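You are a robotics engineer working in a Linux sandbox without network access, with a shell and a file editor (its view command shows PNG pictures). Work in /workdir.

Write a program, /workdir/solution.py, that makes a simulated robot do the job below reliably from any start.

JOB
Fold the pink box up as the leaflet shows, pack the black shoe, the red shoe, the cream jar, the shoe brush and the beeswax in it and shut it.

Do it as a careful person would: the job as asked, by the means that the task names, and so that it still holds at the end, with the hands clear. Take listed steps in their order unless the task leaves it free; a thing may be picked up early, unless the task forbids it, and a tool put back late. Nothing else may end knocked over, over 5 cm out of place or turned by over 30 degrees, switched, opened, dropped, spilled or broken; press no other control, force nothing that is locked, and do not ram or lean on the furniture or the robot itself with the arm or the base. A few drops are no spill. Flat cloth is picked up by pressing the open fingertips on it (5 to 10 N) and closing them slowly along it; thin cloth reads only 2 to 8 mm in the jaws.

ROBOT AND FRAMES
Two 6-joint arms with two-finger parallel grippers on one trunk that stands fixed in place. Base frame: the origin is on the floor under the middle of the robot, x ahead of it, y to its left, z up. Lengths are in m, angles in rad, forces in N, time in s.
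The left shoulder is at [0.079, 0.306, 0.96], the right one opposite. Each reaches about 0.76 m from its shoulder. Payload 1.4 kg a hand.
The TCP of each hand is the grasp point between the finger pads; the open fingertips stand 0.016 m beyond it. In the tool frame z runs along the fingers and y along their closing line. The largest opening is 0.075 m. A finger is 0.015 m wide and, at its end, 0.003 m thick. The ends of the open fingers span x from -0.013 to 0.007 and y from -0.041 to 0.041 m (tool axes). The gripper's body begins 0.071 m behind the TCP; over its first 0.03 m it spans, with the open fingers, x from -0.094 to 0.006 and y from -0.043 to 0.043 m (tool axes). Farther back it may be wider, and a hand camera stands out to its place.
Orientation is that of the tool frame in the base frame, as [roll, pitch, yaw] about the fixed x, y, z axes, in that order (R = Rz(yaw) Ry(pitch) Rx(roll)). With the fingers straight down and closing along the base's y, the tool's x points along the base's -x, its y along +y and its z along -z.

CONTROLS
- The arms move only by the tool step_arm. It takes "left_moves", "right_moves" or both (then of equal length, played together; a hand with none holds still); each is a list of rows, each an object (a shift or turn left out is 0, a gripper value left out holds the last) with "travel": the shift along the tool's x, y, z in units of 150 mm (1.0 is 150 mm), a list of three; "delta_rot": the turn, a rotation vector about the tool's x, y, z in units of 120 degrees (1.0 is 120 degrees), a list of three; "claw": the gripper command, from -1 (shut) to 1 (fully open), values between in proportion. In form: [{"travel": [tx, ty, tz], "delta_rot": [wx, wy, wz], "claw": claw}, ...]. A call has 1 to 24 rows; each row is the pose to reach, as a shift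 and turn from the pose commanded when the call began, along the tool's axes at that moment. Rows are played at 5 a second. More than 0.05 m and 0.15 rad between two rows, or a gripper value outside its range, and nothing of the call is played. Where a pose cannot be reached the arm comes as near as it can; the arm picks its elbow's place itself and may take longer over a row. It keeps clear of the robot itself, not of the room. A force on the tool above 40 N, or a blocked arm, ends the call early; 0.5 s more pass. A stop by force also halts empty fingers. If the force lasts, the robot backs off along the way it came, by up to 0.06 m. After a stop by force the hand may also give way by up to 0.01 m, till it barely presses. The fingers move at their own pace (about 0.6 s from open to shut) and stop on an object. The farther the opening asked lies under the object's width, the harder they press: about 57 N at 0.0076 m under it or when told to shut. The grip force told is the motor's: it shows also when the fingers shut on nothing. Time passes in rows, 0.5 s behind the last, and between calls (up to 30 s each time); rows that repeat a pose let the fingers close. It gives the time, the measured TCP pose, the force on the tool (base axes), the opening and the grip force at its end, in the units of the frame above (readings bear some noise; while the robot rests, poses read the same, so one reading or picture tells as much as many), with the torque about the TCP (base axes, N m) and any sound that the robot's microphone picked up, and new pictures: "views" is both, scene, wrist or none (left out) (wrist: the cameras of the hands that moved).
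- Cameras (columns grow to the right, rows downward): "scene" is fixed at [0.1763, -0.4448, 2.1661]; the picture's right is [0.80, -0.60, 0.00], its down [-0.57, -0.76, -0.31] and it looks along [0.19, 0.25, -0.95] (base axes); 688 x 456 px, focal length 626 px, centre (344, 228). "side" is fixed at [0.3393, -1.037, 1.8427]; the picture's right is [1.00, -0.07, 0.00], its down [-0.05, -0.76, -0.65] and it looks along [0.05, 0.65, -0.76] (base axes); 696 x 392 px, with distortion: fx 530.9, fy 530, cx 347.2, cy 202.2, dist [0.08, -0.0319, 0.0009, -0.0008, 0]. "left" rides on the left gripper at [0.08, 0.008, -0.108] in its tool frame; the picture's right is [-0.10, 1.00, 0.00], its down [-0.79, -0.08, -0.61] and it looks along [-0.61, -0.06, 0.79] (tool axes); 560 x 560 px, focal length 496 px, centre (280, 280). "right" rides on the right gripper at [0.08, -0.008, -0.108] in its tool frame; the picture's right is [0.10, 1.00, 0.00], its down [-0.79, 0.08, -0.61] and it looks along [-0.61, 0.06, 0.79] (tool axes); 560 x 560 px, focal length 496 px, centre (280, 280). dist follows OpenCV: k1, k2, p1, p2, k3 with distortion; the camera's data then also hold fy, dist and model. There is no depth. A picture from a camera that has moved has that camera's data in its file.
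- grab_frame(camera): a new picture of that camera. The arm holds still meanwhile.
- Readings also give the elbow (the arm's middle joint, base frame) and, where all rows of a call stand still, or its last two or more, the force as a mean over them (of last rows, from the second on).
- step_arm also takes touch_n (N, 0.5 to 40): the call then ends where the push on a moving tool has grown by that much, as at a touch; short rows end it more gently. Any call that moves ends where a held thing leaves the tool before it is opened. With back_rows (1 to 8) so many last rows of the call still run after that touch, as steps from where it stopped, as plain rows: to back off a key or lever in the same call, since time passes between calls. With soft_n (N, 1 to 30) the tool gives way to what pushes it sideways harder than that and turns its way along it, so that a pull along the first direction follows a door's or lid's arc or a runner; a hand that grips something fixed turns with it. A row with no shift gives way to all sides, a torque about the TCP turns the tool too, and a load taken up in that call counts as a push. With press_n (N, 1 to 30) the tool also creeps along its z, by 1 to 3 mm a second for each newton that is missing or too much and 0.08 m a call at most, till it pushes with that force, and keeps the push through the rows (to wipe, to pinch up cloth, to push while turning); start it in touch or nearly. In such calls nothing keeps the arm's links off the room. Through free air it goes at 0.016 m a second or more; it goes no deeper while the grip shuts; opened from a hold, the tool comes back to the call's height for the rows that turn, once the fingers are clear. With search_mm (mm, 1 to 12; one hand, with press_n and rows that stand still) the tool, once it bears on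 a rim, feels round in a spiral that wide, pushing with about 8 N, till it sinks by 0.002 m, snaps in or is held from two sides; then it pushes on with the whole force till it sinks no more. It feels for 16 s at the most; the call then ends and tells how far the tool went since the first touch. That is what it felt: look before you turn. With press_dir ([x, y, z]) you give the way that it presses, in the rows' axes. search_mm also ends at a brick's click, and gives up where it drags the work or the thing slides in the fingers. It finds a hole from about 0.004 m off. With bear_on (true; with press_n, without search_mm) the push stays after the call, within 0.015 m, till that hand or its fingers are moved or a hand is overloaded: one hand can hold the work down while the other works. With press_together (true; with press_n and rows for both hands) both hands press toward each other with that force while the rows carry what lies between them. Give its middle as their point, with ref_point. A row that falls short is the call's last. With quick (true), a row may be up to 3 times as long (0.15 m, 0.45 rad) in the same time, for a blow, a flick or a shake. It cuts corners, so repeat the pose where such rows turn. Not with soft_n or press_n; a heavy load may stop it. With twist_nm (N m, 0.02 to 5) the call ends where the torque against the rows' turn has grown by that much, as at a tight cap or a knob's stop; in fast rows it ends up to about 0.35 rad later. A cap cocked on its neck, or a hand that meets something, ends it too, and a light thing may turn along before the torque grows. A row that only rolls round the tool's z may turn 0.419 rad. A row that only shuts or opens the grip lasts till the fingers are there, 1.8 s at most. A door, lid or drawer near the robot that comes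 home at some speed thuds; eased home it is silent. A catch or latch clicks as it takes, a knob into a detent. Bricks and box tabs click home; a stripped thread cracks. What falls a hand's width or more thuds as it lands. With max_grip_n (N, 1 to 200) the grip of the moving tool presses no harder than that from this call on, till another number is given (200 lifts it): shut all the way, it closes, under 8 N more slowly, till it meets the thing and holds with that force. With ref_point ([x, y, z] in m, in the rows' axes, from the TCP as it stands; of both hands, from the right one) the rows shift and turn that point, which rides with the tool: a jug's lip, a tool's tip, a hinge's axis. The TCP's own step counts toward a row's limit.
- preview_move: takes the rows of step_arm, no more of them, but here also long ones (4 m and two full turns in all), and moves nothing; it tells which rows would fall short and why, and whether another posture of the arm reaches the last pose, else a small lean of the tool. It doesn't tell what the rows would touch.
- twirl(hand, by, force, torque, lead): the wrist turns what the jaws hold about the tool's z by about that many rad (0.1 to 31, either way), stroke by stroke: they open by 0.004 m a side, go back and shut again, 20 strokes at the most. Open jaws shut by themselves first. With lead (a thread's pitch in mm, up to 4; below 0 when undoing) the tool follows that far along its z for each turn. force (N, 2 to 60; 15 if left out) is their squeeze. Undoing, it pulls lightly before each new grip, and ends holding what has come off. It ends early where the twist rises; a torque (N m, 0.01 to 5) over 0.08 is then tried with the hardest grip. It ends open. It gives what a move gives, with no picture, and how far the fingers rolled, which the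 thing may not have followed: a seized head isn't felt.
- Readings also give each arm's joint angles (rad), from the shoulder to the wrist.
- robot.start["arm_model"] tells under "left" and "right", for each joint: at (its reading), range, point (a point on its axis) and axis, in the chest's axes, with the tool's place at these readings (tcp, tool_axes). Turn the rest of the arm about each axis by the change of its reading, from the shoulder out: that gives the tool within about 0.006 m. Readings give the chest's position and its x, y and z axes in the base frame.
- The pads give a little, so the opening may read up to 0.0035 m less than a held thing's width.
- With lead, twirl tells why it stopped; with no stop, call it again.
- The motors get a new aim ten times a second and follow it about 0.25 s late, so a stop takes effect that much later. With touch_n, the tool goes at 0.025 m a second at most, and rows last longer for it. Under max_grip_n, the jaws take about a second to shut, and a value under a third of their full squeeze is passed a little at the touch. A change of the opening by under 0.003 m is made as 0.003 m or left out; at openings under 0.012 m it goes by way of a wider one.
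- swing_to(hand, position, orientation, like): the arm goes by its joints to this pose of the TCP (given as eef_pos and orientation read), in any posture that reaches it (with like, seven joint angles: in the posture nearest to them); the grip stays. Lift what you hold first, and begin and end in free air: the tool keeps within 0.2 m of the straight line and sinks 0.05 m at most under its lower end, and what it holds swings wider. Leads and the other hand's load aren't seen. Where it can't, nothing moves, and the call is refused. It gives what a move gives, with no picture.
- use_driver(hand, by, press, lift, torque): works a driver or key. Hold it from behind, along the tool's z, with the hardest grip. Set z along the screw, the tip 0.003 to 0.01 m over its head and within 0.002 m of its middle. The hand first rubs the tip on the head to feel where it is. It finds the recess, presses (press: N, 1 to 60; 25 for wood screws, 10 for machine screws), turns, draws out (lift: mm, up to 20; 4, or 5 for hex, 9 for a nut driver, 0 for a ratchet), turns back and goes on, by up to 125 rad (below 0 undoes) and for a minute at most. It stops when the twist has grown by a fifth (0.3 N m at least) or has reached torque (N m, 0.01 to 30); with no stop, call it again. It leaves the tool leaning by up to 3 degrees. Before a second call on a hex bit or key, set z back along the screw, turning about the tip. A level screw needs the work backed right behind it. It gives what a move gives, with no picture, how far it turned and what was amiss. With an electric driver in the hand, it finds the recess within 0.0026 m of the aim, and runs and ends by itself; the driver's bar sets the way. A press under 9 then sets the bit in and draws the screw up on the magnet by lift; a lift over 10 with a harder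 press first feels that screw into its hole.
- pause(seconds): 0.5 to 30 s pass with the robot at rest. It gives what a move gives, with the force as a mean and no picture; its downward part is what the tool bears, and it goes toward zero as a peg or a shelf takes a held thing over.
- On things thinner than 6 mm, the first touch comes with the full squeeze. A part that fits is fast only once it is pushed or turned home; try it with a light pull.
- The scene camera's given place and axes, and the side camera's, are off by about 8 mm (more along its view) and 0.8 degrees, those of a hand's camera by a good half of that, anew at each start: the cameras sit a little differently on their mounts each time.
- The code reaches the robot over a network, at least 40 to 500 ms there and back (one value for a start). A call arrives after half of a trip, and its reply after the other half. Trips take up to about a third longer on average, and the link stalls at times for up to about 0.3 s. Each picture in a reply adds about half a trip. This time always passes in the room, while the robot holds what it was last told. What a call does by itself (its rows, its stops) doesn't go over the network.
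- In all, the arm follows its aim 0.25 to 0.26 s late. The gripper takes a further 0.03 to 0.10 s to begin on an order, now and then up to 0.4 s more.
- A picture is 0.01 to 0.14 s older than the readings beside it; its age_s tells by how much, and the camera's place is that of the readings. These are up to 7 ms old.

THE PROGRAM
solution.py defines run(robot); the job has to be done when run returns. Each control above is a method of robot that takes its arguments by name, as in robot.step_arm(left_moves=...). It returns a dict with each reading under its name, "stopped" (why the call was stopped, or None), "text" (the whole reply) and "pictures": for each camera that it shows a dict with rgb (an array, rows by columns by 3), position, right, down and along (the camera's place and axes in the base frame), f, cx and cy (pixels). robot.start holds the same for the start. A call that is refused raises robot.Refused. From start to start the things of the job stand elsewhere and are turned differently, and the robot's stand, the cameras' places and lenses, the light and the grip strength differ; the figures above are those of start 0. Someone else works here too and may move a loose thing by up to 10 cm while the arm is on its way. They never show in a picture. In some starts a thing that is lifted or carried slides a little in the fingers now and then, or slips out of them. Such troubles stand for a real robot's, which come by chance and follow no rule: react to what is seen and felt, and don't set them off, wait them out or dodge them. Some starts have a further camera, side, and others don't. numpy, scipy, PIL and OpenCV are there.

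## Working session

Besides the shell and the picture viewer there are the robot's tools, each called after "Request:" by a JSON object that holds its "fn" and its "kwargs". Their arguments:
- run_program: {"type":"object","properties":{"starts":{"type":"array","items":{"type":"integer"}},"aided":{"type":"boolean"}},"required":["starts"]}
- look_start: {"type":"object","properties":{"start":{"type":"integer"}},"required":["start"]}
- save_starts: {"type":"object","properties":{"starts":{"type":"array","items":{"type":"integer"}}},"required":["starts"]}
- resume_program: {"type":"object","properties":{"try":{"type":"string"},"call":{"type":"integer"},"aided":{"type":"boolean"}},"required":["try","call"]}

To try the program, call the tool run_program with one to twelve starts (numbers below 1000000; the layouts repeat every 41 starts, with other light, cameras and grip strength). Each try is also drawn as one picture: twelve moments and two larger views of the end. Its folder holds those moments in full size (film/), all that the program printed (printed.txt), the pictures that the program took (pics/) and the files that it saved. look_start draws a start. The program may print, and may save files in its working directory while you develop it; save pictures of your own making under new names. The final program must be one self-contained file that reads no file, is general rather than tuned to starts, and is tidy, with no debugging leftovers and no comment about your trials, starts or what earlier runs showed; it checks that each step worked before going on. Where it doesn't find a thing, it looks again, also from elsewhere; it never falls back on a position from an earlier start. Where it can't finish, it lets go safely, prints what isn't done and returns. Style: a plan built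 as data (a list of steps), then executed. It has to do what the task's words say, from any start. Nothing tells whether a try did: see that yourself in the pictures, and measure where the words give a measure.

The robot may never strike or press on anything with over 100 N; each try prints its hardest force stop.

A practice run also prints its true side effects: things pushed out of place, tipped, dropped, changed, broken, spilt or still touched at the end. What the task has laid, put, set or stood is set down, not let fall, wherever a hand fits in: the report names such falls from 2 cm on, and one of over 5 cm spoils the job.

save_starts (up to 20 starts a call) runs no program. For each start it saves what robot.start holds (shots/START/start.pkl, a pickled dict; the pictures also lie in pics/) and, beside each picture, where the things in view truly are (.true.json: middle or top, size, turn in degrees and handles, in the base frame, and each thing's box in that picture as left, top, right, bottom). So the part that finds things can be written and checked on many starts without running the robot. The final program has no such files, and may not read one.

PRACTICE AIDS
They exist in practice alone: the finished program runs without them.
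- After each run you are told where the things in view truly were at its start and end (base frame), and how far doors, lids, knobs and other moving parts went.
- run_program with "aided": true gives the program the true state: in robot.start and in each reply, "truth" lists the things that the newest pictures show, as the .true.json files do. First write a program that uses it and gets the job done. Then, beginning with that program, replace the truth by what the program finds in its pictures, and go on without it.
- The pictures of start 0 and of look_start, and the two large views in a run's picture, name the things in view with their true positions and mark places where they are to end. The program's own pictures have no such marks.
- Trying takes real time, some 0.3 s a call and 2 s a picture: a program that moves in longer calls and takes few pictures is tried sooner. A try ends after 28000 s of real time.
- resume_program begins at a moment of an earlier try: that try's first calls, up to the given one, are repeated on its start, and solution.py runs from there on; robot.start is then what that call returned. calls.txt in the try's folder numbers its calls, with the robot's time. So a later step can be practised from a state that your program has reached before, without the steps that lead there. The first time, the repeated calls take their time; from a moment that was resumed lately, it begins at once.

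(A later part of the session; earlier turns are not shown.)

```bash
cd /workdir && cat src/a_geom.py src/b_box.py src/c_arm.py
```

```text
"""Fold the pink box from its flat blank, pack five things into it and shut it.

Lengths are in mm and poses are 4x4 matrices. Angles are in degrees, but for joint angles (rad).
The geometry works on whole arrays of poses at once.
"""
import contextlib
import copy
import functools
import itertools
import re

import cv2
import numpy as np
from scipy.ndimage import map_coordinates, maximum_filter1d
from scipy.spatial import cKDTree
from scipy.spatial.transform import Rotation

HANDS = ("left", "right")
OTHER = {"left": "right", "right": "left"}
SIDE = {"left": 1, "right": -1}
TABLE = 740.0
ENDS = ("left", "right")
NOTHING = np.zeros((0, 3))
THINGS = {"black shoe": (112, 45, 30), "red shoe": (112, 45, 30), "cream jar": (44, 44, 30),
          "shoe brush": (85, 26, 26), "beeswax": (50, 30, 22)}
ROUNDNESS = {"black shoe": 2.5, "red shoe": 2.5, "cream jar": 2}       # the norm in which an outline is a circle


class Stuck(Exception):
    """A step cannot be finished."""


def expect(condition, trouble):
    if not condition:
        raise Stuck(trouble)


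# ---------------------------------------------------------------- poses

def sin(degrees):
    return np.sin(np.radians(degrees))


def cos(degrees):
    return np.cos(np.radians(degrees))


def bearing(x, y):
    return np.degrees(np.arctan2(y, x))


def wrap(degrees, period=360.0):
    return (degrees + period / 2) % period - period / 2


def length(vectors):
    return np.linalg.norm(vectors, axis=-1)


def unit(vectors):
    return vectors / (length(vectors)[..., None] + 1e-12)


def shift(x=0.0, y=0.0, z=0.0):
    pose = np.zeros(np.broadcast(x, y, z).shape + (1, 1)) + np.eye(4)
    pose[..., 0, 3], pose[..., 1, 3], pose[..., 2, 3] = x, y, z
    return pose


def _about(i, j, degrees):
    pose = np.zeros(np.shape(degrees) + (1, 1)) + np.eye(4)
    pose[..., i, i] = pose[..., j, j] = cos(degrees)
    pose[..., j, i] = sin(degrees)
    pose[..., i, j] = -pose[..., j, i]
    return pose


def rx(degrees):
    return _about(1, 2, degrees)


def ry(degrees):
    return _about(2, 0, degrees)


def rz(degrees):
    return _about(0, 1, degrees)


def pose_of(axes, position=(0, 0, 0)):
    pose = shift(*position)
    pose[:3, :3] = axes
    return pose


def nudge(six):
    """The pose of a shift (mm) and a rotation vector (degrees)."""
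    return pose_of(cv2.Rodrigues(np.radians(six[3:6]))[0], six[:3])


def inverse(pose):
    result = pose.copy()
    result[..., :3, :3] = pose[..., :3, :3].swapaxes(-1, -2)
    result[..., :3, 3:] = -result[..., :3, :3] @ pose[..., :3, 3:]
    return result


def apply(pose, points):
    offset = pose[..., :3, 3]
    return np.asarray(points, float) @ pose[..., :3, :3].swapaxes(-1, -2) + (offset if np.ndim(points) == 1 else offset[..., None, :])


def turn_of(pose):
    return Rotation.from_matrix(pose[:3, :3]).as_rotvec(degrees=True)


def blend(a, b, share):
    step = inverse(a) @ b
    return a @ nudge(np.r_[step[:3, 3], turn_of(step)] * share)


def box_at(x, y, yaw):
    return shift(x, y, TABLE) @ rz(yaw)


def place_of(pose):
    return np.array([*pose[:2, 3], bearing(*pose[:2, 0])])


def apart(this, that, period=360):
    """How far two things on the table are from each other, in mm and in degrees."""
    step = place_of(this) - place_of(that)
    return np.array([length(step[:2]), abs(wrap(step[2], period))])


def grid(*axes):
    return np.array(list(itertools.product(*axes)), float)


# ---------------------------------------------------------------- kinematics

DOWN = ry(180)                      # fingers straight down, closing along y
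TIP = 16.0                          # the fingertips' place along the tool's z
OPEN = 75.0
UPPER_ARM, FOREARM, FOREARM_DROP, WRIST = 264.0, 245.0, 60.0, 74.0
LOWER_ARM, ELBOW_ZERO = np.hypot(FOREARM, FOREARM_DROP), 90 - bearing(FOREARM, FOREARM_DROP)
FOOT = {hand: shift(60, 300 * SIDE[hand], 960) for hand in HANDS}
LINK_STEPS = (shift(), shift(20), shift(z=UPPER_ARM), shift(FOREARM, 0, FOREARM_DROP), shift(WRIST), shift())
FLANGE = ry(90) @ shift(44.0, 0, 166.4)
AXES = (2, 1, 1, 1, 2, 0)
LOW = np.array([-2.58, -1.536, -1.536, -1.536, -1.536, -2.059])
HIGH = np.array([2.58, 2.059, 1.483, 1.536, 1.536, 2.059])
STIFFNESS = np.array([80e3, 80e3, 80e3, 10e3, 10e3, 10e3])      # N mm / rad
FLEX = np.array([0.5, 0.5, 1.0, 15.0, 15.0, 15.0]) * 1e-6       # rad / N mm, unseen by the motors
LOAD_FLEX = 0.4 * FLEX
FRICTION = np.array([0.004, 0.0045, 0.004, 0.005, 0.005, 0.005])  # rad by which a joint trails
LINK_WEIGHTS = ((1, (0, 0, 132), 12.8), (2, (122, 0, 30), 9.8), (3, (0, 0, 0), 4.4),
                (4, (0, 0, 0), 3.9), (6, (-30, 0, -100), 7.4))


def links(hand, q):
    """The frames of the six joints and of the tool."""
    frames, frame = [], FOOT[hand]
    for step, axis, angle in zip(LINK_STEPS, AXES, np.moveaxis(np.degrees(q), -1, 0)):
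        frame = frame @ step @ (rx, ry, rz)[axis](angle)
        frames.append(frame)
    return frames + [frame @ FLANGE]


def forward(hand, q):
    return links(hand, q)[6]


def solve(hand, pose):
    """The joint angles for a tool pose."""
    wrist = inverse(FOOT[hand]) @ pose @ inverse(FLANGE)
    x, y, z = np.moveaxis(wrist[..., :3, 3], -1, 0)
    swivel = bearing(x, y)
    axes = rz(-swivel) @ wrist
    pitch, yaw = bearing(axes[..., 0, 0], -axes[..., 2, 0]), np.degrees(np.arcsin(np.clip(axes[..., 1, 0], -1, 1)))
    rest = rz(-yaw) @ ry(-pitch) @ axes
    out, up = np.hypot(x, y) - 20 - WRIST * cos(pitch), z + WRIST * sin(pitch)
    bend = np.degrees(np.arccos(np.clip((out ** 2 + up ** 2 - UPPER_ARM ** 2 - LOWER_ARM ** 2) / (2 * UPPER_ARM * LOWER_ARM), -1, 1)))
    shoulder, elbow = bearing(up, out) - bearing(UPPER_ARM + LOWER_ARM * cos(bend), LOWER_ARM * sin(bend)), bend - ELBOW_ZERO
    return np.radians(np.stack([swivel, shoulder, elbow, wrap(pitch - shoulder - elbow), yaw,
                                bearing(rest[..., 1, 1], rest[..., 2, 1])], -1))


def slack(q):
    """How far joint angles lie inside the arm's limits, in mm or in hundredths of a radian; below 0 is out of reach."""
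    bend = np.maximum(np.degrees(q[..., 2]) + ELBOW_ZERO, 0)
    span = np.hypot(UPPER_ARM + LOWER_ARM * cos(bend), LOWER_ARM * sin(bend))
    return np.minimum(100 * np.minimum(q - LOW, HIGH - q).min(-1), UPPER_ARM + LOWER_ARM - 4 - span)


def torques(frames, point, force):
    """The joint torques with which the arm exerts a force at a point."""
    origins = np.stack([frame[..., :3, 3] for frame in frames[:6]], -2)
    axes = np.stack([frame[..., :3, axis] for frame, axis in zip(frames, AXES)], -2)
    return (np.cross(point[..., None, :] - origins, np.asarray(force)[..., None, :]) * axes).sum(-1)


def sag(frames):
    """How far the links bend beyond the motors under their own weight."""
    return FLEX * sum(torques(frames, apply(frames[link], centre), (0, 0, -weight)) * (np.arange(6) <= link)
                      for link, centre, weight in LINK_WEIGHTS)


# The arm as balls (centre and radius), link by link. The jaws' balls are counted from the pad.
JAW_BALLS = np.array([(7, 1, 9, 0), (-15, 19, -19, 0), (-65, 32, -50, 0), (16, 9, -53, 2)])
LINK_BALLS = {6: np.array([(-93, 50, -69, 1), (-93, -50, -69, 1), (-59, 50, -92, 0), (-59, -50, -92, 0), (-12, 48, -81, 0),
                           (-12, -48, -81, 0), (-103, 0, -84, 2), (-28, 0, -133, 26), (-40, 0, -165, 28), (-54, 0, -153, 30),
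                           (10, 0, -118, 0), (47, 0, -128, 2), (87, 0, -125, 9)]),
              4: np.array([(-4, 0, -16, 33)]),
              3: np.array([(10, 0, 0, 52), (78, 0, 60, 37), (57, 0, 59, 36), (-5, 29, 7, 26), (-5, -29, 7, 26), (72, 0, 38, 34)]),
              2: np.array([(212, 0, 52, 43), (175, 0, 53, 36), (143, 0, 75, 41), (100, 0, 59, 33), (25, 0, 68, 80), (-4, 0, 2, 62)])}
RADII = np.concatenate([JAW_BALLS, JAW_BALLS, *LINK_BALLS.values()])[:, 3].astype(np.float32)
BEHIND_HAND = slice(2 * len(JAW_BALLS) + len(LINK_BALLS[6]), None)
BEAM = np.array([(-100, -430, 806), (162, 430, 870)])           # it carries the arms
ROUND_BEAM = BEAM + [(0, 0, -24), (4, 0, 0)]                    # what the arms keep out of


def balls(frames, gap):
    jaw = JAW_BALLS[:, :3] + np.multiply.outer(gap, [(0, 0.5, 0)])
    return np.concatenate([apply(frames[6], jaw), apply(frames[6], jaw * (1, -1, 1))]
                          + [apply(frames[link], group[:, :3]) for link, group in LINK_BALLS.items()], -2).astype(np.float32)


def distance_to(block, points):
    return length(np.maximum(np.maximum(block[0] - points, points - block[1]), 0))


# The hand more finely: a finger's far edge and thickness along the tool's z, and the blocks behind the fingers.
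FINGER_Z, FINGER_EDGE, FINGER_BACK = (-40, -31, -12, TIP), (-94, -45, -27, -6.3), (24, 15.4, 7.5, 2.7)
BLOCKS = np.array([((-94, -45, -90), (7, 45, -62)), ((-76, -32, -200), (-12, 32, -85)), ((0, -20, -138), (98, 20, -104))])


def hand_clearance(tool, gap, points):
    """How far the hand is from the nearest of the points."""
    if not len(points):
        return np.full(np.shape(gap), np.inf)
    x, y, z = np.moveaxis(apply(inverse(tool), points).astype(np.float32), -1, 0)
    aside = abs(y) - np.asarray(gap)[..., None] / 2
    parts = [(0.75 * (np.interp(z, FINGER_Z, FINGER_EDGE) - x), x - 6.6, -aside, aside - np.interp(z, FINGER_Z, FINGER_BACK), z - TIP, -70 - z)]
    parts += [(low[0] - x, x - high[0], abs(y) - high[1], low[2] - z, z - high[2]) for low, high in BLOCKS.astype(np.float32)]
    return np.min([functools.reduce(np.maximum, sides).min(-1) for sides in parts], 0)


def hand_bottom(tool, gap):
    """The height of the hand's lowest point, its fingers aside."""
    up = tool[..., 2, :3]
    knuckles = np.minimum(-94 * up[..., 0], 6.6 * up[..., 0]) - abs(up[..., 1]) * (gap / 2 + 24) - 40 * up[..., 2]
    blocks = (BLOCKS * up[..., None, None, :]).min(-2).sum(-1).min(-1)
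    return tool[..., 2, 3] + np.minimum(knuckles, blocks)


# ---------------------------------------------------------------- the blank

CARD = 3.0


def _mirrored(half):
    return half + [(-x, y) for x, y in reversed(half)]


def _panels():
    """name: (parent, a point of the crease, bearing away from the crease, outline), all in the flat blank."""
    panels = {
        "base": (None, None, None, _mirrored([(121.5, -70.7), (121.5, 67.4)])),
        "front wall": ("base", (0, -70.7), -90, _mirrored([(121.7, -111.8), (121.7, -70.7)])),
        "wall top": ("front wall", (0, -111.8), -90, _mirrored([(119, -118.4), (119, -111.8)])),
        "inner wall": ("wall top", (0, -118.4), -90, _mirrored([(116.1, -158.3), (119, -118.4)])),
        "back wall": ("base", (0, 67.4), 90, _mirrored([(121.7, 67.4), (121.7, 108.5)])),
        "lid": ("back wall", (0, 108.5), 90, _mirrored([(117.4, 108.5), (117.4, 236.6)])),
        "lid flap": ("lid", (0, 236.6), 90, _mirrored([(111.9, 236.6), (100.7, 269.1)])),
    }
    for end, sign in (("left", -1), ("right", 1)):
        outward = 90 - 90 * sign
        for name, parent, crease, away, outline in (
                ("side", "base", (121.5, -1.8), outward, [(121.5, -67.4), (162.6, -67.4), (162.6, 63.8), (121.5, 63.8)]),
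                ("front ear", end + " side", (142.8, -67.4), -90,
                 [(124.7, -121.2), (150.9, -121.2), (160.9, -101), (160.9, -67.4), (124.7, -67.4)]),
                ("back ear", end + " side", (142.8, 63.8), 90,
                 [(124.7, 63.8), (160.9, 63.8), (160.9, 92), (150.9, 112.2), (124.7, 112.2)]),
                ("wing", "lid", (117.4, 183.0), outward,
                 [(117.4, 114.3), (124.5, 116), (131, 120.7), (138.5, 129.2), (150.3, 149.4), (150.3, 216.9), (117.4, 229.7)]),
                ("tab", "inner wall", None, None, [(50.6, -161.2), (82.5, -161.2), (84.5, -158.3), (48.6, -158.3)])):
            panels[f"{end} {name}"] = (parent, crease and (sign * crease[0], crease[1]), away,
                                       [(sign * x, y) for x, y in outline[::sign]])
    return panels


PANELS = _panels()
HINGES = [name for name, panel in PANELS.items() if panel[1]]
CREASE = {name: shift(*PANELS[name][1], CARD / 2) @ rz(PANELS[name][2]) for name in HINGES}
UNCREASE = {name: inverse(frame) for name, frame in CREASE.items()}


def _rim(outline, spacing=4.0):
    """Points along a counter-clockwise outline at mid thickness, and the outline's direction there."""
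    points, directions = [], []
    for a, b in zip(outline, outline[1:] + outline[:1]):
        a, b = np.array([*a, CARD / 2]), np.array([*b, CARD / 2])
        count = int(length(b - a) // spacing)
        points += [a + (b - a) * (i + 0.5) / count for i in range(count)]
        directions += [unit(b - a)] * count
    return np.array(points), np.array(directions)


RIMS = {name: _rim(panel[3]) for name, panel in PANELS.items()}
SLABS = {name: np.array([(x, y, z) for x, y in panel[3] for z in (0, CARD)]) for name, panel in PANELS.items()}
FACES = {name: rim[0][::2] for name, rim in RIMS.items()}
FACES["lid"] = np.r_[FACES["lid"], grid(range(-102, 103, 17), range(124, 222, 16), [CARD / 2])]


def unfold(box, angles):
    """The pose that carries each panel from the flat blank to its place."""
    poses = {}
    for name, (parent, crease, _, _) in PANELS.items():
        poses[name] = poses[parent] if parent else box
        if crease:
            poses[name] = poses[name] @ CREASE[name] @ ry(-angles[name]) @ UNCREASE[name]
    return poses


def crease_frame(angles, name):
    return unfold(np.eye(4), angles)[PANELS[name][0]] @ CREASE[name]


def family(*names):
    """Panels with all that hangs on them."""
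    children = [child for child, panel in PANELS.items() if panel[0] in names]
    return [*names, *family(*children)] if names else []


def lineage(name):
    """A panel with all that it hangs on, but for the base."""
    return [name, *lineage(PANELS[name][0])] if PANELS[name][0] else []


def surface(angles, without=(), lowest=12.0):
    """Points on the panels that stand off the table, in the box's frame."""
    parts = [apply(pose, FACES[name]) for name, pose in unfold(np.eye(4), angles).items() if name not in without]
    points = np.concatenate(parts)
    return points[points[:, 2] > lowest]


def thing_points(name):
    long, wide, high = THINGS[name]
    points = grid(np.linspace(-1, 1, long // 9), np.linspace(-1, 1, wide // 9), (0.1, 0.5, 1))
    points[:, :2] /= np.maximum(np.linalg.norm(points[:, :2], ROUNDNESS.get(name, np.inf), 1), 1)[:, None]
    return points * (long / 2, wide / 2, high)


# ---------------------------------------------------------------- arms

class Pose:
    """Where the tool is to be: its true pose, the jaws' opening and the force it exerts at a point of the tool."""

    def __init__(self, tool, gap=None, force=(0, 0, 0), at=(0, 0, TIP)):
        self.tool, self.gap = tool, gap
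        self.force, self.at = np.array(force, float), np.array(at, float)

    def toward(self, other, share):
        gap = None if other.gap is None else self.gap + (other.gap - self.gap) * share
        at = other.at if other.force.any() else self.at
        return Pose(blend(self.tool, other.tool, share), gap, self.force + (other.force - self.force) * share, at)

    def moved(self, frame):
        return Pose(frame @ self.tool, self.gap, self.force @ frame[:3, :3].T, self.at)

    def point(self, tool=None):
        return apply(self.tool if tool is None else tool, self.at[..., None, :])[..., 0, :]

    def __getitem__(self, index):
        return Pose(self.tool[index], self.gap[index], self.force[index], self.at[index])


def stack(poses):
    """Many poses as one that holds arrays."""
    return Pose(*(np.array([getattr(pose, name) for pose in poses], float) for name in ("tool", "gap", "force", "at")))


class Arm:
    """One arm, steered in true poses: its calibration, give under load and friction are made up for."""

    def __init__(self, cell, hand):
        self.cell, self.hand, self.calibrated, self.load, self.sent = cell, hand, False, None, []
        self.goal = Pose(np.eye(4), self.gap())
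        self.resume()

    def reading(self, name):
        return self.cell.readings[f"{self.hand}_{name}"]

    def read_pose(self):
        return pose_of(Rotation.from_euler("xyz", self.reading("orientation")).as_matrix(),
                       np.array(self.reading("eef_pos")) * 1000)

    def joints(self):
        return solve(self.hand, self.read_pose())

    def gap(self):
        return self.reading("finger_gap") * 1000

    def force(self):
        return np.array(self.reading("ft_force"))

    def bent_joints(self):
        """The joint angles with the links' bend under their weight and under the force asked for."""
        q = self.joints()
        frames = links(self.hand, q)
        return q + sag(frames) - LOAD_FLEX * torques(frames, self.goal.point(frames[6]), self.goal.force)

    def tool(self):
        world = self.cell.world
        return world.stand(self.hand) @ forward(self.hand, self.bent_joints() + world.offsets(self.hand))

    def push(self):
        """The force that the tool exerts, from how far its joints give way."""
        q = self.joints()
        frames = links(self.hand, q)
        give = (torques(frames, self.goal.point(frames[6]), np.eye(3)) / STIFFNESS).T
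        return np.linalg.lstsq(give, self.command - self.trail - self.trim - q, rcond=None)[0]

    def plan(self, pose):
        """The readings to expect at a pose, the command that gives them, and the margin to the arm's limits."""
        q = solve(self.hand, inverse(self.cell.world.stand(self.hand)) @ pose.tool)
        frames = links(self.hand, q)
        load = torques(frames, pose.point(frames[6]), pose.force)
        expected = q - self.cell.world.offsets(self.hand) - sag(frames) + LOAD_FLEX * load
        command = expected + load / STIFFNESS
        return expected, command, np.minimum(slack(q), slack(command))

    def swing(self, pose):
        """Go by the joints to a pose in free air."""
        _, command, margin = self.plan(pose)
        expect(margin > 0, f"the {self.hand} arm cannot reach its place")
        target, sign = forward(self.hand, command), -SIDE[self.hand]
        like = [sign * command[0], command[1], 0.0, command[2] + np.pi / 2, command[3],
                np.pi / 2 - sign * command[4], sign * command[5]]
        self.cell.call("swing_to", hand=self.hand, position=(target[:3, 3] / 1000).tolist(),
                       orientation=Rotation.from_matrix(target[:3, :3]).as_euler("xyz").tolist(),
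                       like=[float(angle) for angle in like])
        self.start_from(pose.tool, command)
        if pose.gap is not None and abs(pose.gap - self.goal.gap) > 0.5:
            self.move(pose)

    def row_count(self, before, after, step, turn):
        """How many rows the way between two poses takes."""
        _, commands, margins = self.plan(stack([before, after]))
        expect(margins[1] > min(margins[0], 0) - 1, f"the {self.hand} arm cannot reach its place")
        way = inverse(forward(self.hand, commands[0])) @ forward(self.hand, commands[1])
        return int(max(length(way[:3, 3]) / step, length(turn_of(way)) / turn)) + 1

    def encode(self, rows):
        """The rows of one call of step_arm; each joint is led by as much as its friction holds it back."""
        origin, moves, self.sent = inverse(forward(self.hand, self.command)), [], []
        for pose, aim in zip(rows, self.plan(stack(rows))[1]):
            self.trail = np.clip(self.trail + 2 * (aim - self.aim), -FRICTION, FRICTION)
            self.goal, self.aim = pose, aim
            self.command = np.clip(aim + self.trail + self.trim, LOW + 0.003, HIGH - 0.003)
            self.sent.append((self.goal, self.aim, self.trail, self.command))
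            way = origin @ forward(self.hand, self.command)
            moves.append({"travel": (way[:3, 3] / 150).tolist(), "delta_rot": (turn_of(way) / 120).tolist(),
                          "claw": float(np.clip(2 * pose.gap / OPEN - 1, -1, 1))})
        return moves

    def fell_short(self, row, by):
        """Go on from the row with which a call ended, at a little less than was asked."""
        self.goal, self.aim, self.trail, self.command = self.sent[row - 1]
        self.astray += by

    def move(self, *poses, **options):
        self.cell.move({self: poses}, **options)

    def settle(self, within=0.8):
        """Trim the command in free air till the fingertips stand where they should."""
        for _ in range(4):
            miss = inverse(self.goal.tool) @ self.tool()
            if np.linalg.norm(apply(miss, (0, 0, TIP)) - (0, 0, TIP)) < within and np.linalg.norm(turn_of(miss)) < 0.5:
                return
            error = self.plan(self.goal)[0] - self.joints()
            self.trail = np.clip(self.trail + 4 * error, -FRICTION, FRICTION)
            self.trim = np.clip(self.trim + 0.7 * error, -0.012, 0.012)
            self.move(self.goal)

    def squeeze(self):
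        """Shut the jaws anew till they lie flat on the card: they stop short on a flap that gives way. Tells if they hold it."""
        for _ in range(3):
            if self.gap() > 3.3:
                self.move(*[Pose(self.goal.tool, 13.0, self.goal.force, self.goal.at)] * 2, *[self.goal] * 4)
                print("  squeezed", self.gap())  #D
        return 1 < self.gap() < 6

    def start_from(self, tool, command):
        self.goal, self.command, self.aim = Pose(tool, self.goal.gap), command, command
        self.trail, self.trim, self.astray = np.zeros(6), np.zeros(6), 0.0

    def resume(self):
        """Take the arm's measured place as its command, after a call that was stopped."""
        self.goal = Pose(self.goal.tool, self.goal.gap)
        self.start_from(self.tool(), self.joints())


class Cell:
    """The robot, its latest readings and what is known of its surroundings."""

    def __init__(self, robot):
        self.robot, self.readings = robot, robot.start
        self.world = World()
        self.near_edge, self.left_edge = 0.0, 1000.0
        self.fixtures, self.things, self.packed, self.put_aside = NOTHING, {}, {}, set()
        self.clicks, self.station, self.setbacks = 0, self.world.box(), []
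        self.arms = {hand: Arm(self, hand) for hand in HANDS}

    def inside_table(self, points):
        return np.minimum(points[..., 0] - self.near_edge, self.left_edge - points[..., 1])

    def contents(self):
        """Points on the packed things, in the box's frame."""
        return np.concatenate([NOTHING] + [apply(pose, thing_points(name)) for name, pose in self.packed.items()])

    def loose_points(self, without=None):
        return np.concatenate([NOTHING] + [apply(pose, thing_points(name)) for name, pose in self.things.items() if name != without])

    def obstacles(self, without=None):
        """Points on all that stands on the table."""
        box = apply(self.world.box(), np.r_[surface(self.world.angles()), self.contents()])
        return np.r_[self.fixtures, box, self.loose_points(without)]

    def call(self, name, **arguments):
        reply = getattr(self.robot, name)(**arguments)
        if "left_eef_pos" in reply:
            self.readings = reply
        self.clicks += sum(line.count("click") for line in reply["text"].splitlines() if line.startswith("heard"))
        return reply

    def move(self, ways, step=25.0, turn=6.0, holding=False, **options):
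        """Move one arm, or both in step, through poses. A slip from the jaws is a fault only while holding."""
        rows = {arm: [arm.goal] for arm in ways}
        for poses in zip(*ways.values()):
            ends = {arm: Pose(pose.tool, rows[arm][-1].gap if pose.gap is None else pose.gap, pose.force, pose.at)
                    for arm, pose in zip(ways, poses)}
            count = max(arm.row_count(rows[arm][-1], end, step, turn) for arm, end in ends.items())
            for arm, end in ends.items():
                rows[arm] += [rows[arm][-1].toward(end, (i + 1) / count) for i in range(count)]
        first, count = 1, len(next(iter(rows.values())))
        while first < count:
            kept = {arm: [arm.goal] * count for arm in self.arms.values()}
            reply = self.call("step_arm", **{f"{arm.hand}_moves": arm.encode(way[first:first + 24]) for arm, way in rows.items()}, **options)
            if reply["stopped"]:
                for arm in kept:
                    arm.resume()
                row = re.search(r"stopped in row (\d+)", reply["text"])
                expect(row and "left the tool" in reply["stopped"] and not holding, f"a move was stopped ({reply['stopped']})")
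                return self.move({arm: way[first + int(row[1]) - 1:] for arm, way in {**kept, **rows}.items()}, step, turn, **options)
            short = re.search(r"out of reach\D*(\d+).*short by ([\d.]+) m and ([\d.]+) rad", reply["text"])
            for arm in rows if short else ():
                arm.fell_short(int(short[1]), 1000 * float(short[2]) + 200 * float(short[3]))
            expect(not short or max(arm.astray for arm in rows) < 14, "an arm cannot follow its way")
            first += int(short[1]) if short else 24

    def look(self, camera):
        """A picture, taken when the arm that carries the camera has come to rest."""
        arm = self.arms.get(camera)
        for _ in range(4):
            before = arm and arm.read_pose()
            picture = self.call("grab_frame", camera=camera)["pictures"][camera]
            if not arm or length(apply(inverse(before) @ arm.read_pose(), np.diag([150, 150, 1])) - np.diag([150, 150, 1])).max() < 0.5:
                break
            self.call("pause", seconds=0.5)
        return View(camera, picture, self.arms.get(camera))
```

```bash
cd /workdir && cat dev.py mk.sh; W=200 ./sb.sh 104 22 "did not stay" 30 1
```

```text
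import pickle, base64, sys, time
np.set_printoptions(precision=1, suppress=True, linewidth=200)
SHORT = {'pink box '+k: v for k, v in {'left side':'SL','right side':'SR','left front ear':'FL','right front ear':'FR','left back ear':'BL','right back ear':'BR','front wall':'FW','wall top':'WT','inner wall':'IW','back wall':'BW','lid':'LID','left lid wing':'WL','right lid wing':'WR','lid flap':'FLAP'}.items()}
class DEV: truth = {}; seen = []; calls = 0; cell = None; resume = None; stage = 0; until = 99; log = None; views = True; t0 = time.process_time()
_print = print
def print(*a, **k):
    """Everything goes to log.txt; only the outline is printed."""
    if DEV.log is None: DEV.log = open('log.txt', 'w')
    _print(*a, file=DEV.log, flush=True)
    if not str(a[0]).startswith(('  ', ' ', '==', 'CHECK')): _print(*a)
def _take(r):
    if r.get('truth'): DEV.seen = [t['name'] for t in r['truth']]
    for t in r.get('truth') or []: DEV.truth[t['name']] = t
_call = Cell.call
def _devcall(s, name, **a):
    DEV.calls += 1; DEV.cell = s
    try: r = _call(s, name, **a)
    except s.robot.Refused as e: print('  REFUSED', DEV.calls, name, str(e)[:200]); raise
    _take(r)
    for l in r['text'].split('\n'):
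        if name != 'preview_move' and not l.startswith(('left_', 'right_', 'time', 'chest', 'taken', 'stops so far', 'left joints allow', 'right joints allow')) and l.strip(): print('  !!', DEV.calls, l[:200])
    return r
Cell.call = _devcall
_look = Cell.look
def _devlook(s, camera):
    v = _look(s, camera); w = s.world
    if DEV.views: pickle.dump(dict(camera=camera, focal=v.focal, centre=v.centre, mount=v.mount, joints=getattr(v, 'joints', None), gap=getattr(v, 'gap', None), state=w.state, cov=w.covariance.astype(np.float64), truth=dict(DEV.truth), seen=DEV.seen, call=DEV.calls, things=dict(s.things), packed=dict(s.packed), png=cv2.imencode('.png', v.raw)[1]), open('view_%04d.pkl' % DEV.calls, 'wb'))
    return v
Cell.look = _devlook
_vinit = View.__init__
def _devview(s, camera, picture, arm=None): _vinit(s, camera, picture, arm); s.raw = picture['rgb']
View.__init__ = _devview
_see_box = World.see_box
def _devsee(s, view, *a):
    r = _see_box(s, view, *a); print('    see', DEV.calls, view.camera, '%.2f' % r); return r
World.see_box = _devsee
def now(name):
    k = 'pink box '+name.replace(' wing', ' lid wing'); return DEV.truth[k]['now'] if k in DEV.seen else np.nan
def hinges(): return ' '.join('%s%.0f' % (v, DEV.truth[k]['now']) for k, v in SHORT.items() if k in DEV.seen and abs(DEV.truth[k]['now']) > 1.5)
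def believed(w): return ' '.join('%s%.0f' % (v, w.angle(k[9:].replace('lid wing', 'wing'))) for k, v in SHORT.items() if abs(w.angle(k[9:].replace('lid wing', 'wing'))) > 1.5)
def truebox():
    b = DEV.truth.get('pink box'); return '%.0f %.0f z%.0f yaw%.0f t%s' % (*np.array(b['centre'])*1000, b['yaw'], b['tilt']) if b else ''
def thing_errors(cell):
    poses = {**cell.things, **{n: cell.world.box() @ p for n, p in cell.packed.items()}}
    return ' '.join('%s%s' % (n[:3], np.round(p[:2, 3] - np.array(DEV.truth[n]['centre'][:2]) * 1000).astype(int)) for n, p in poses.items() if n in DEV.seen)
def checkpoint(cell, name):
    d = dict(world=cell.world.__dict__, arms={h: {k: (v.__dict__ if k == 'goal' else v) for k, v in a.__dict__.items() if k not in ('cell', 'sent')} for h, a in cell.arms.items()}, calls=DEV.calls, stage=DEV.stage, truth=DEV.truth, extra={k: v for k, v in cell.__dict__.items() if k not in ('robot', 'readings', 'world', 'arms')})
    pickle.dump(d, open('ck_%s.pkl' % name, 'wb')); print('CHECKPOINT', name, 'call', DEV.calls, 't%.0f' % cell.readings['time'], 'cpu%.0f' % (time.process_time() - DEV.t0))
def begin(robot):
    _take(robot.start); cell = Cell(robot); DEV.cell = cell
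    if DEV.resume:
        d = pickle.loads(base64.b64decode(DEV.resume)); cell.world.__dict__.update(d['world']); DEV.calls = d['calls']; DEV.stage = d.get('stage', 0); DEV.truth = {**d['truth'], **DEV.truth}; cell.__dict__.update(d['extra'])
        for h, a in d['arms'].items():
            g = Pose(None); g.__dict__.update(a['goal']); cell.arms[h].__dict__.update(a, goal=g)
    return cell
def skip(cell, index, title):
    if index < DEV.stage or index > DEV.until: return True
    DEV.stage = index; print('== STAGE', index, title)
_easiest = easiest_first
def _deveasiest(cell, steps):
    checkpoint(cell, '%04d' % DEV.calls); return _easiest(cell, steps)
PLAN = [(t, _deveasiest if a is _easiest else a, s) for t, a, s in PLAN]
def note(step, score, ways):
    def par(way): return type(way).__name__ + ' ' + way.arm.hand[0] + str({k: round(float(v)) for k, v in way.__dict__.items() if k in ('sense', 'pitch', 'along', 'ahead', 'skew')}).replace("'", '').replace(': ', '') + ('%s c%.0f' % (way.kind, way.cost) if hasattr(way, 'kind') else '')
    print('== DO', step.name, 'score %.0f' % score, 'at', DEV.cell.world.state[:3], *map(par, ways))
def show(tag, f):
    if hasattr(f, 'place'): print(' ', DEV.calls, tag, 'tip', f.place(), 'P', f.arm.push() @ f.frame[:3,:3], 'g%.0f' % f.arm.gap(), hinges())
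    else: print(' ', DEV.calls, tag, 'miss', (f.arm.tool()-f.arm.goal.tool)[:3,3], 'P', f.arm.push(), 'g%.0f' % f.arm.gap(), hinges())
#!/bin/bash
# ./mk.sh X.py [checkpoint.pkl]
cd /workdir; cat src/*.py dev.py $(echo $1 | tr , " ") > solution.py
if [ -n "$2" ]; then echo "DEV.resume = '$(base64 -w0 $2)'" >> solution.py; python3 -c "import pickle;print('call',pickle.load(open('$2','rb'))['calls'])"; fi
python3 -m py_compile solution.py
== station [ 340. -45. -180.] 0.41
== leg [ 436.6 -109.8 126.2] [340. -45. 180.] 12 of 12 right
 check ['right'] True [3.5 0.4]
 701 hold miss [ 1.3 -0.3 1. ] P [-0.1 0.2 -0.3] g2 BW32 WL87
 survey [346.3 -37.7 179.3] BW27 LID5 WL93 WR94 FLAP71 | 350 -46 z741 yaw179 t0 WR88 FLAP67 missing [] red[-2 8] cre[-3 9] bee[-2 9] sho[2 5] bla[ 1 10]
== DO lid score 12 at [346.3 -37.7 179.3] Sweep r{} Pinch l{} Sweep r{} Sweep r{} Shoehorn l{sense-1, along0, pitch0}
 check ['left', 'right'] True [4.1 0.1]
 721 hold miss [-1.3 -0.9 0.2] P [ 0.2 0.2 -0.1] g9 WR88 FLAP67
 check ['right', 'left'] True [1.9 0.8]
 728 hooked miss [-3.5 0.4 -4.3] P [ 0.3 0.3 -3.2] g50 BW91 LID13 WL87 FLAP67
 732 36 miss [-3.9 -5.6 -2.4] P [ 0.2 0.4 -1.4] g50 BW91 LID55 WL87 WR87 FLAP67
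 733 26 miss [-3.9 -8. -6.6] P [-0.1 1.2 -3.4] g50 BW91 LID66 WR87 FLAP67
 check ['left'] True [0.7 0. ]
 lid felt ((23.318917169464797), (43.574752429931415)) BW90 LID67 WL93 WR94 FLAP72 350 -41 z741 yaw-180 t0
 743 ('A', (22.489187877098598), '18.5') miss [-4.1 -0.3 -4. ] P [-0.3 0.3 -3.4] g50 BW91 LID72 FLAP67
 743 B tip [-11.7 77.2] P [-0.8 0.1 -0.6] g60 BW91 LID72 FLAP67
 744 ('A', (21.32756686778592), '13.0') miss [-5.1 1.4 -6.2] P [-0.5 -0.1 -2.5] g50 BW91 LID77 FLAP67
 744 B tip [-25. 76.] P [-0.5 0.1 -0.4] g60 BW91 LID77 FLAP67
 745 ('A', 20, '11.4') miss [-5.3 1.5 -6.6] P [-0.7 0.8 -3.2] g50 BW91 LID79 FLAP67
 745 B tip [-37.7 76.9] P [-0.6 0.2 -0.6] g60 BW91 LID79 FLAP67
 746 ('A', 17, '10.9') miss [-5.3 0.8 -5.3] P [-0.5 1.8 -4.4] g50 BW91 LID80 FLAP65
 746 B tip [-36.1 70.6] P [-0.8 0.1 -0.9] g60 BW91 LID80 FLAP65
 747 ('A', 14, '9.6') miss [-5.1 0.4 -4.4] P [-0.3 2.4 -5.2] g50 BW91 LID81 FLAP61
 747 B tip [-34.6 63.6] P [-0.7 -0. -0.6] g60 BW91 LID81 FLAP61
 748 ('A', 12, '9.2') miss [-5.1 0. -3.5] P [-0.2 3. -6. ] g50 BW91 LID81 FLAP59
 748 B tip [-33.2 62.1] P [-1. -0. -1.] g60 BW91 LID81 FLAP59
 749 ('A', 8, '7.3') miss [-4.8 -0.7 -2.4] P [ -0. 3.3 -10. ] g50 BW91 LID83 FLAP50
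 749 B tip [-27.5 58.9] P [-0.7 -0. -0.5] g60 BW91 LID83 FLAP50
 754 home miss [-3.6 -0.2 1.7] P [ 0.4 -0.3 -14. ] g50 BW91 LID85 WR87 FLAP42
 survey [ 346.5 -39.9 -179.6] BW51 LID49 WL93 WR94 FLAP86 | 351 -37 z741 yaw-180 t0 missing [] red[-3 -1] cre[-4 -2] bee[-3 -1] sho[ 1 -6] bla[0 0]
Setback: the lid did not stay folded
 survey [ 346.9 -39. -179.6] BW51 LID50 WL93 WR94 FLAP86 | 351 -37 z741 yaw-180 t0 missing [] red[-2 0] cre[-4 -1] bee[-2 0] sho[ 1 -5] bla[0 1]
```

```bash
cd /workdir && for s in 13 3 21; do echo "#### $s"; W=170 ./sb.sh 104 $s "did not stay" 26 0 | grep -v "check \|survey"; done
```

```text
#### 13
 698 hold miss [ 0.6 0.5 -0.6] P [-0.1 0.1 0.2] g8 BW32
== DO lid score 14 at [363.9 -1.7 0.3] Sweep l{} Pinch r{} Sweep l{} Sweep l{} Shoehorn r{sense1, along0, pitch0}
 717 hold miss [-3.1 -1.3 -3.6] P [ 0.3 -0.4 1.1] g8 WL87 FLAP67
 724 hooked miss [ 0.4 0.2 -1.2] P [ 0.1 -1.2 -4.7] g50 BW91 LID11 WR86 FLAP67
 728 36 miss [-0.6 5.3 -0.6] P [-0.2 -0.6 -2.2] g50 BW91 LID54 WL87 WR86 FLAP67
 729 26 miss [-1.2 4.3 -5.5] P [-0.3 -0.7 -2.9] g50 BW91 LID68 WL87 FLAP67
 lid felt ((22.312974487082094), (47.93129364453366)) FR93 BW90 LID69 WL94 WR93 FLAP68 375 -4 z741 yaw0 t0
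 739 ('A', (21.73473086531157), '18.3') miss [-0.6 0.1 -3.8] P [-0. -0.8 -3.9] g50 BW90 LID73 FLAP67
 739 B tip [-8.1 71.7] P [-0.6 -0. 0.1] g60 BW90 LID73 FLAP67
 740 ('A', (20.92518979483284), '15.2') miss [-2.1 -0.7 -5.3] P [-0.3 -1.4 -3.9] g50 BW88 LID78 FLAP67
 740 B tip [-11.8 68.6] P [-3.1 0.2 -1.1] g60 BW88 LID78 FLAP67
 741 ('A', 20, '14.1') miss [-2.4 0.9 -6.1] P [-0.3 -2.6 -5. ] g50 BW86 LID82 FLAP67
 741 B tip [-14.3 66.3] P [-6. 0.2 -2.3] g60 BW86 LID82 FLAP67
 742 ('A', 17, '13.8') miss [-2.4 1.6 -4.5] P [-0. -3.6 -6.3] g50 BW86 LID83 FLAP64
 742 B tip [-13.8 64.4] P [-7.4 0.4 -4.2] g60 BW86 LID83 FLAP64
 743 ('A', 14, '9.6') miss [-2.1 2.3 -5.3] P [-0.1 -3.4 -6. ] g50 BW86 LID87 FLAP49
 743 B tip [-15. 56.2] P [-5.7 0.2 -2.7] g60 BW86 LID87 FLAP49
 744 ('A', 12, '6.6') miss [-2.5 -0.5 -5.4] P [-0.2 -2.3 -5. ] g50 BL94 BW91 LID84 FLAP46
 744 B tip [-24.6 56.5] P [-2.2 -0.1 -1.3] g60 BL94 BW91 LID84 FLAP46
 749 home miss [-1.9 -0.8 2. ] P [ 0.9 -0.1 -13.8] g49 BL94 BR94 BW91 LID84 WL87 FLAP41
Setback: the lid did not stay folded
#### 3
Setback: the box cannot be made out
== DO lid score 15 at [350. -15. 0.] Sweep l{} Pinch r{} Sweep l{} Sweep l{} Shoehorn r{sense1, along0, pitch0}
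 727 hold miss [0.4 0.7 0.2] P [-0.1 0.1 -0. ] g8 WL88 FLAP68
 733 hooked miss [-2.1 -0.7 -2.5] P [ 0. -0.6 -4.1] g50 BW91 LID11 WR88 FLAP68
 737 36 miss [-2.5 4.6 -1.5] P [ 0.4 -0.5 -2. ] g50 BW91 LID55 WL88 WR88 FLAP68
 738 26 miss [-3.3 7. -5.6] P [ 0.4 -2.4 -4.1] g50 BW91 LID66 WL88 FLAP68
 lid felt ((24.884418668250248), (43.816665960130514)) BR93 BW90 LID67 WL96 WR92 FLAP68 357 -21 z741 yaw-2 t0
 748 ('A', (23.663314001187686), '22.7') miss [-3.6 1.3 -2.7] P [ 0.6 -1.9 -5.2] g50 BW90 LID69 FLAP68
 748 B tip [-8.1 78.2] P [-1.9 -0. -1.4] g60 BW90 LID69 FLAP68
 749 ('A', (21.9537674673001), '17.5') miss [-5.3 1.3 -4.9] P [ 0.1 -2. -4.9] g50 BW87 LID78 FLAP68
 749 B tip [-11.6 71. ] P [-3.8 0.2 -1.8] g60 BW87 LID78 FLAP68
 750 ('A', 20, '15.6') miss [-5.2 2.1 -5.3] P [ 0. -3.6 -6. ] g50 BW86 LID82 FLAP68
 750 B tip [-13.2 66.4] P [-6.6 0.2 -3.1] g60 BW86 LID82 FLAP68
 751 ('A', 17, '15.8') miss [-5. 3.1 -3.7] P [ 0.5 -4.8 -7.5] g50 BW85 LID82 FLAP67
 751 B tip [-13.2 66.1] P [-8.2 0.1 -5.7] g60 BW85 LID82 FLAP67
 752 ('A', 14, '16.0') miss [-4.8 3.6 -1.9] P [ 0.9 -5.9 -8.9] g50 BW86 LID82 FLAP67
 752 B tip [-13.1 66. ] P [-8.9 0.1 -8.2] g60 BW86 LID82 FLAP67
 753 ('A', 12, '9.3') miss [-4.9 2.8 -4.2] P [ 0.4 -4.4 -7.1] g50 BW86 LID87 FLAP46
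 753 B tip [-12.5 55.6] P [-6.2 0.1 -4.3] g60 BW86 LID87 FLAP46
 754 ('A', 8, '8.8') miss [-5.1 0.9 -1.6] P [ 0.8 -4.7 -10.8] g50 BW91 LID84 FLAP45
 754 B tip [-23.3 55.1] P [-0.9 -0.3 -0.1] g60 BW91 LID84 FLAP45
 759 home miss [-3.1 0.9 2.3] P [ 1. -0.6 -14. ] g50 BW91 LID84 WL88 FLAP42
Setback: the lid did not stay folded
#### 21
== STAGE 8 shut the lid
== DO lid score 13 at [333.2 -14.3 172.7] Sweep r{} Pinch l{} Sweep r{} Sweep r{} Shoehorn l{sense-1, along0, pitch0}
 746 hold miss [ 1.9 -0.9 -0.9] P [ 0. -0.3 0.1] g8 WR87 FLAP68
 752 hooked miss [ 1.3 0.9 -1.4] P [-0.4 1.1 -4.4] g50 BW91 LID11 WL87 FLAP67
 756 36 miss [-1.6 -4.5 -0.7] P [-0.3 0.2 -2.1] g50 BW91 LID54 WL87 WR87 FLAP67
 757 26 miss [-3.5 -7.1 -6.1] P [-0. 1.3 -3.7] g50 BW91 LID67 WR87 FLAP67
 lid felt ((24.58424231986403), (43.79025495321815)) SR95 FR82 BW90 LID68 WL91 WR97 FLAP68 331 -14 z741 yaw173 t0
 767 ('A', (23.43818173989802), '20.9') miss [-2.8 -0.1 -3.2] P [ 0.3 0.5 -3.9] g50 BW91 LID70 FLAP67
 767 B tip [-9.8 78.2] P [-1.3 -0.2 -1.1] g60 BW91 LID70 FLAP67
 768 ('A', (21.83369692794561), '17.9') miss [-4.6 0. -4.2] P [ 0.2 1.3 -4.2] g50 BW88 LID76 FLAP67
 768 B tip [-12. 71.8] P [-3.6 -0.1 -1.8] g60 BW88 LID76 FLAP67
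 769 ('A', 20, '16.0') miss [-4.9 -1.8 -5. ] P [ 0.2 3. -5.5] g50 BW86 LID82 FLAP67
 769 B tip [-13.6 65.9] P [-6. 0. -2.2] g60 BW86 LID82 FLAP67
 770 ('A', 17, '15.9') miss [-4.7 -2.5 -3.6] P [ 0.6 4.3 -7.2] g50 BW86 LID82 FLAP67
 770 B tip [-13.2 64.7] P [-7.6 -0.2 -4.6] g60 BW86 LID82 FLAP67
 771 ('A', 14, '16.4') miss [-4.8 -3.3 -1.8] P [ 1.1 5.8 -9.2] g50 BW86 LID82 FLAP67
 771 B tip [-13.2 64.2] P [-8.5 -0.6 -7.2] g60 BW86 LID82 FLAP67
 772 ('A', 12, '16.8') miss [-4.8 -3.7 -0.5] P [ 1.4 6.8 -10.5] g50 BW86 LID82 FLAP67
 772 B tip [-13. 63.9] P [-8.6 -0.7 -7.9] g60 BW86 LID82 FLAP67
 773 ('A', 8, '8.6') miss [-4.3 -0.8 -1.7] P [ 0.4 3.7 -10.4] g50 BW91 LID83 FLAP49
 773 B tip [-22.2 58.8] P [-2.4 0.2 -2.1] g60 BW91 LID83 FLAP49
 778 home miss [-2.6 0.4 2.3] P [ 0.3 -0. -14.2] g50 BW91 LID84 WR87 FLAP43
Setback: the lid did not stay folded
```

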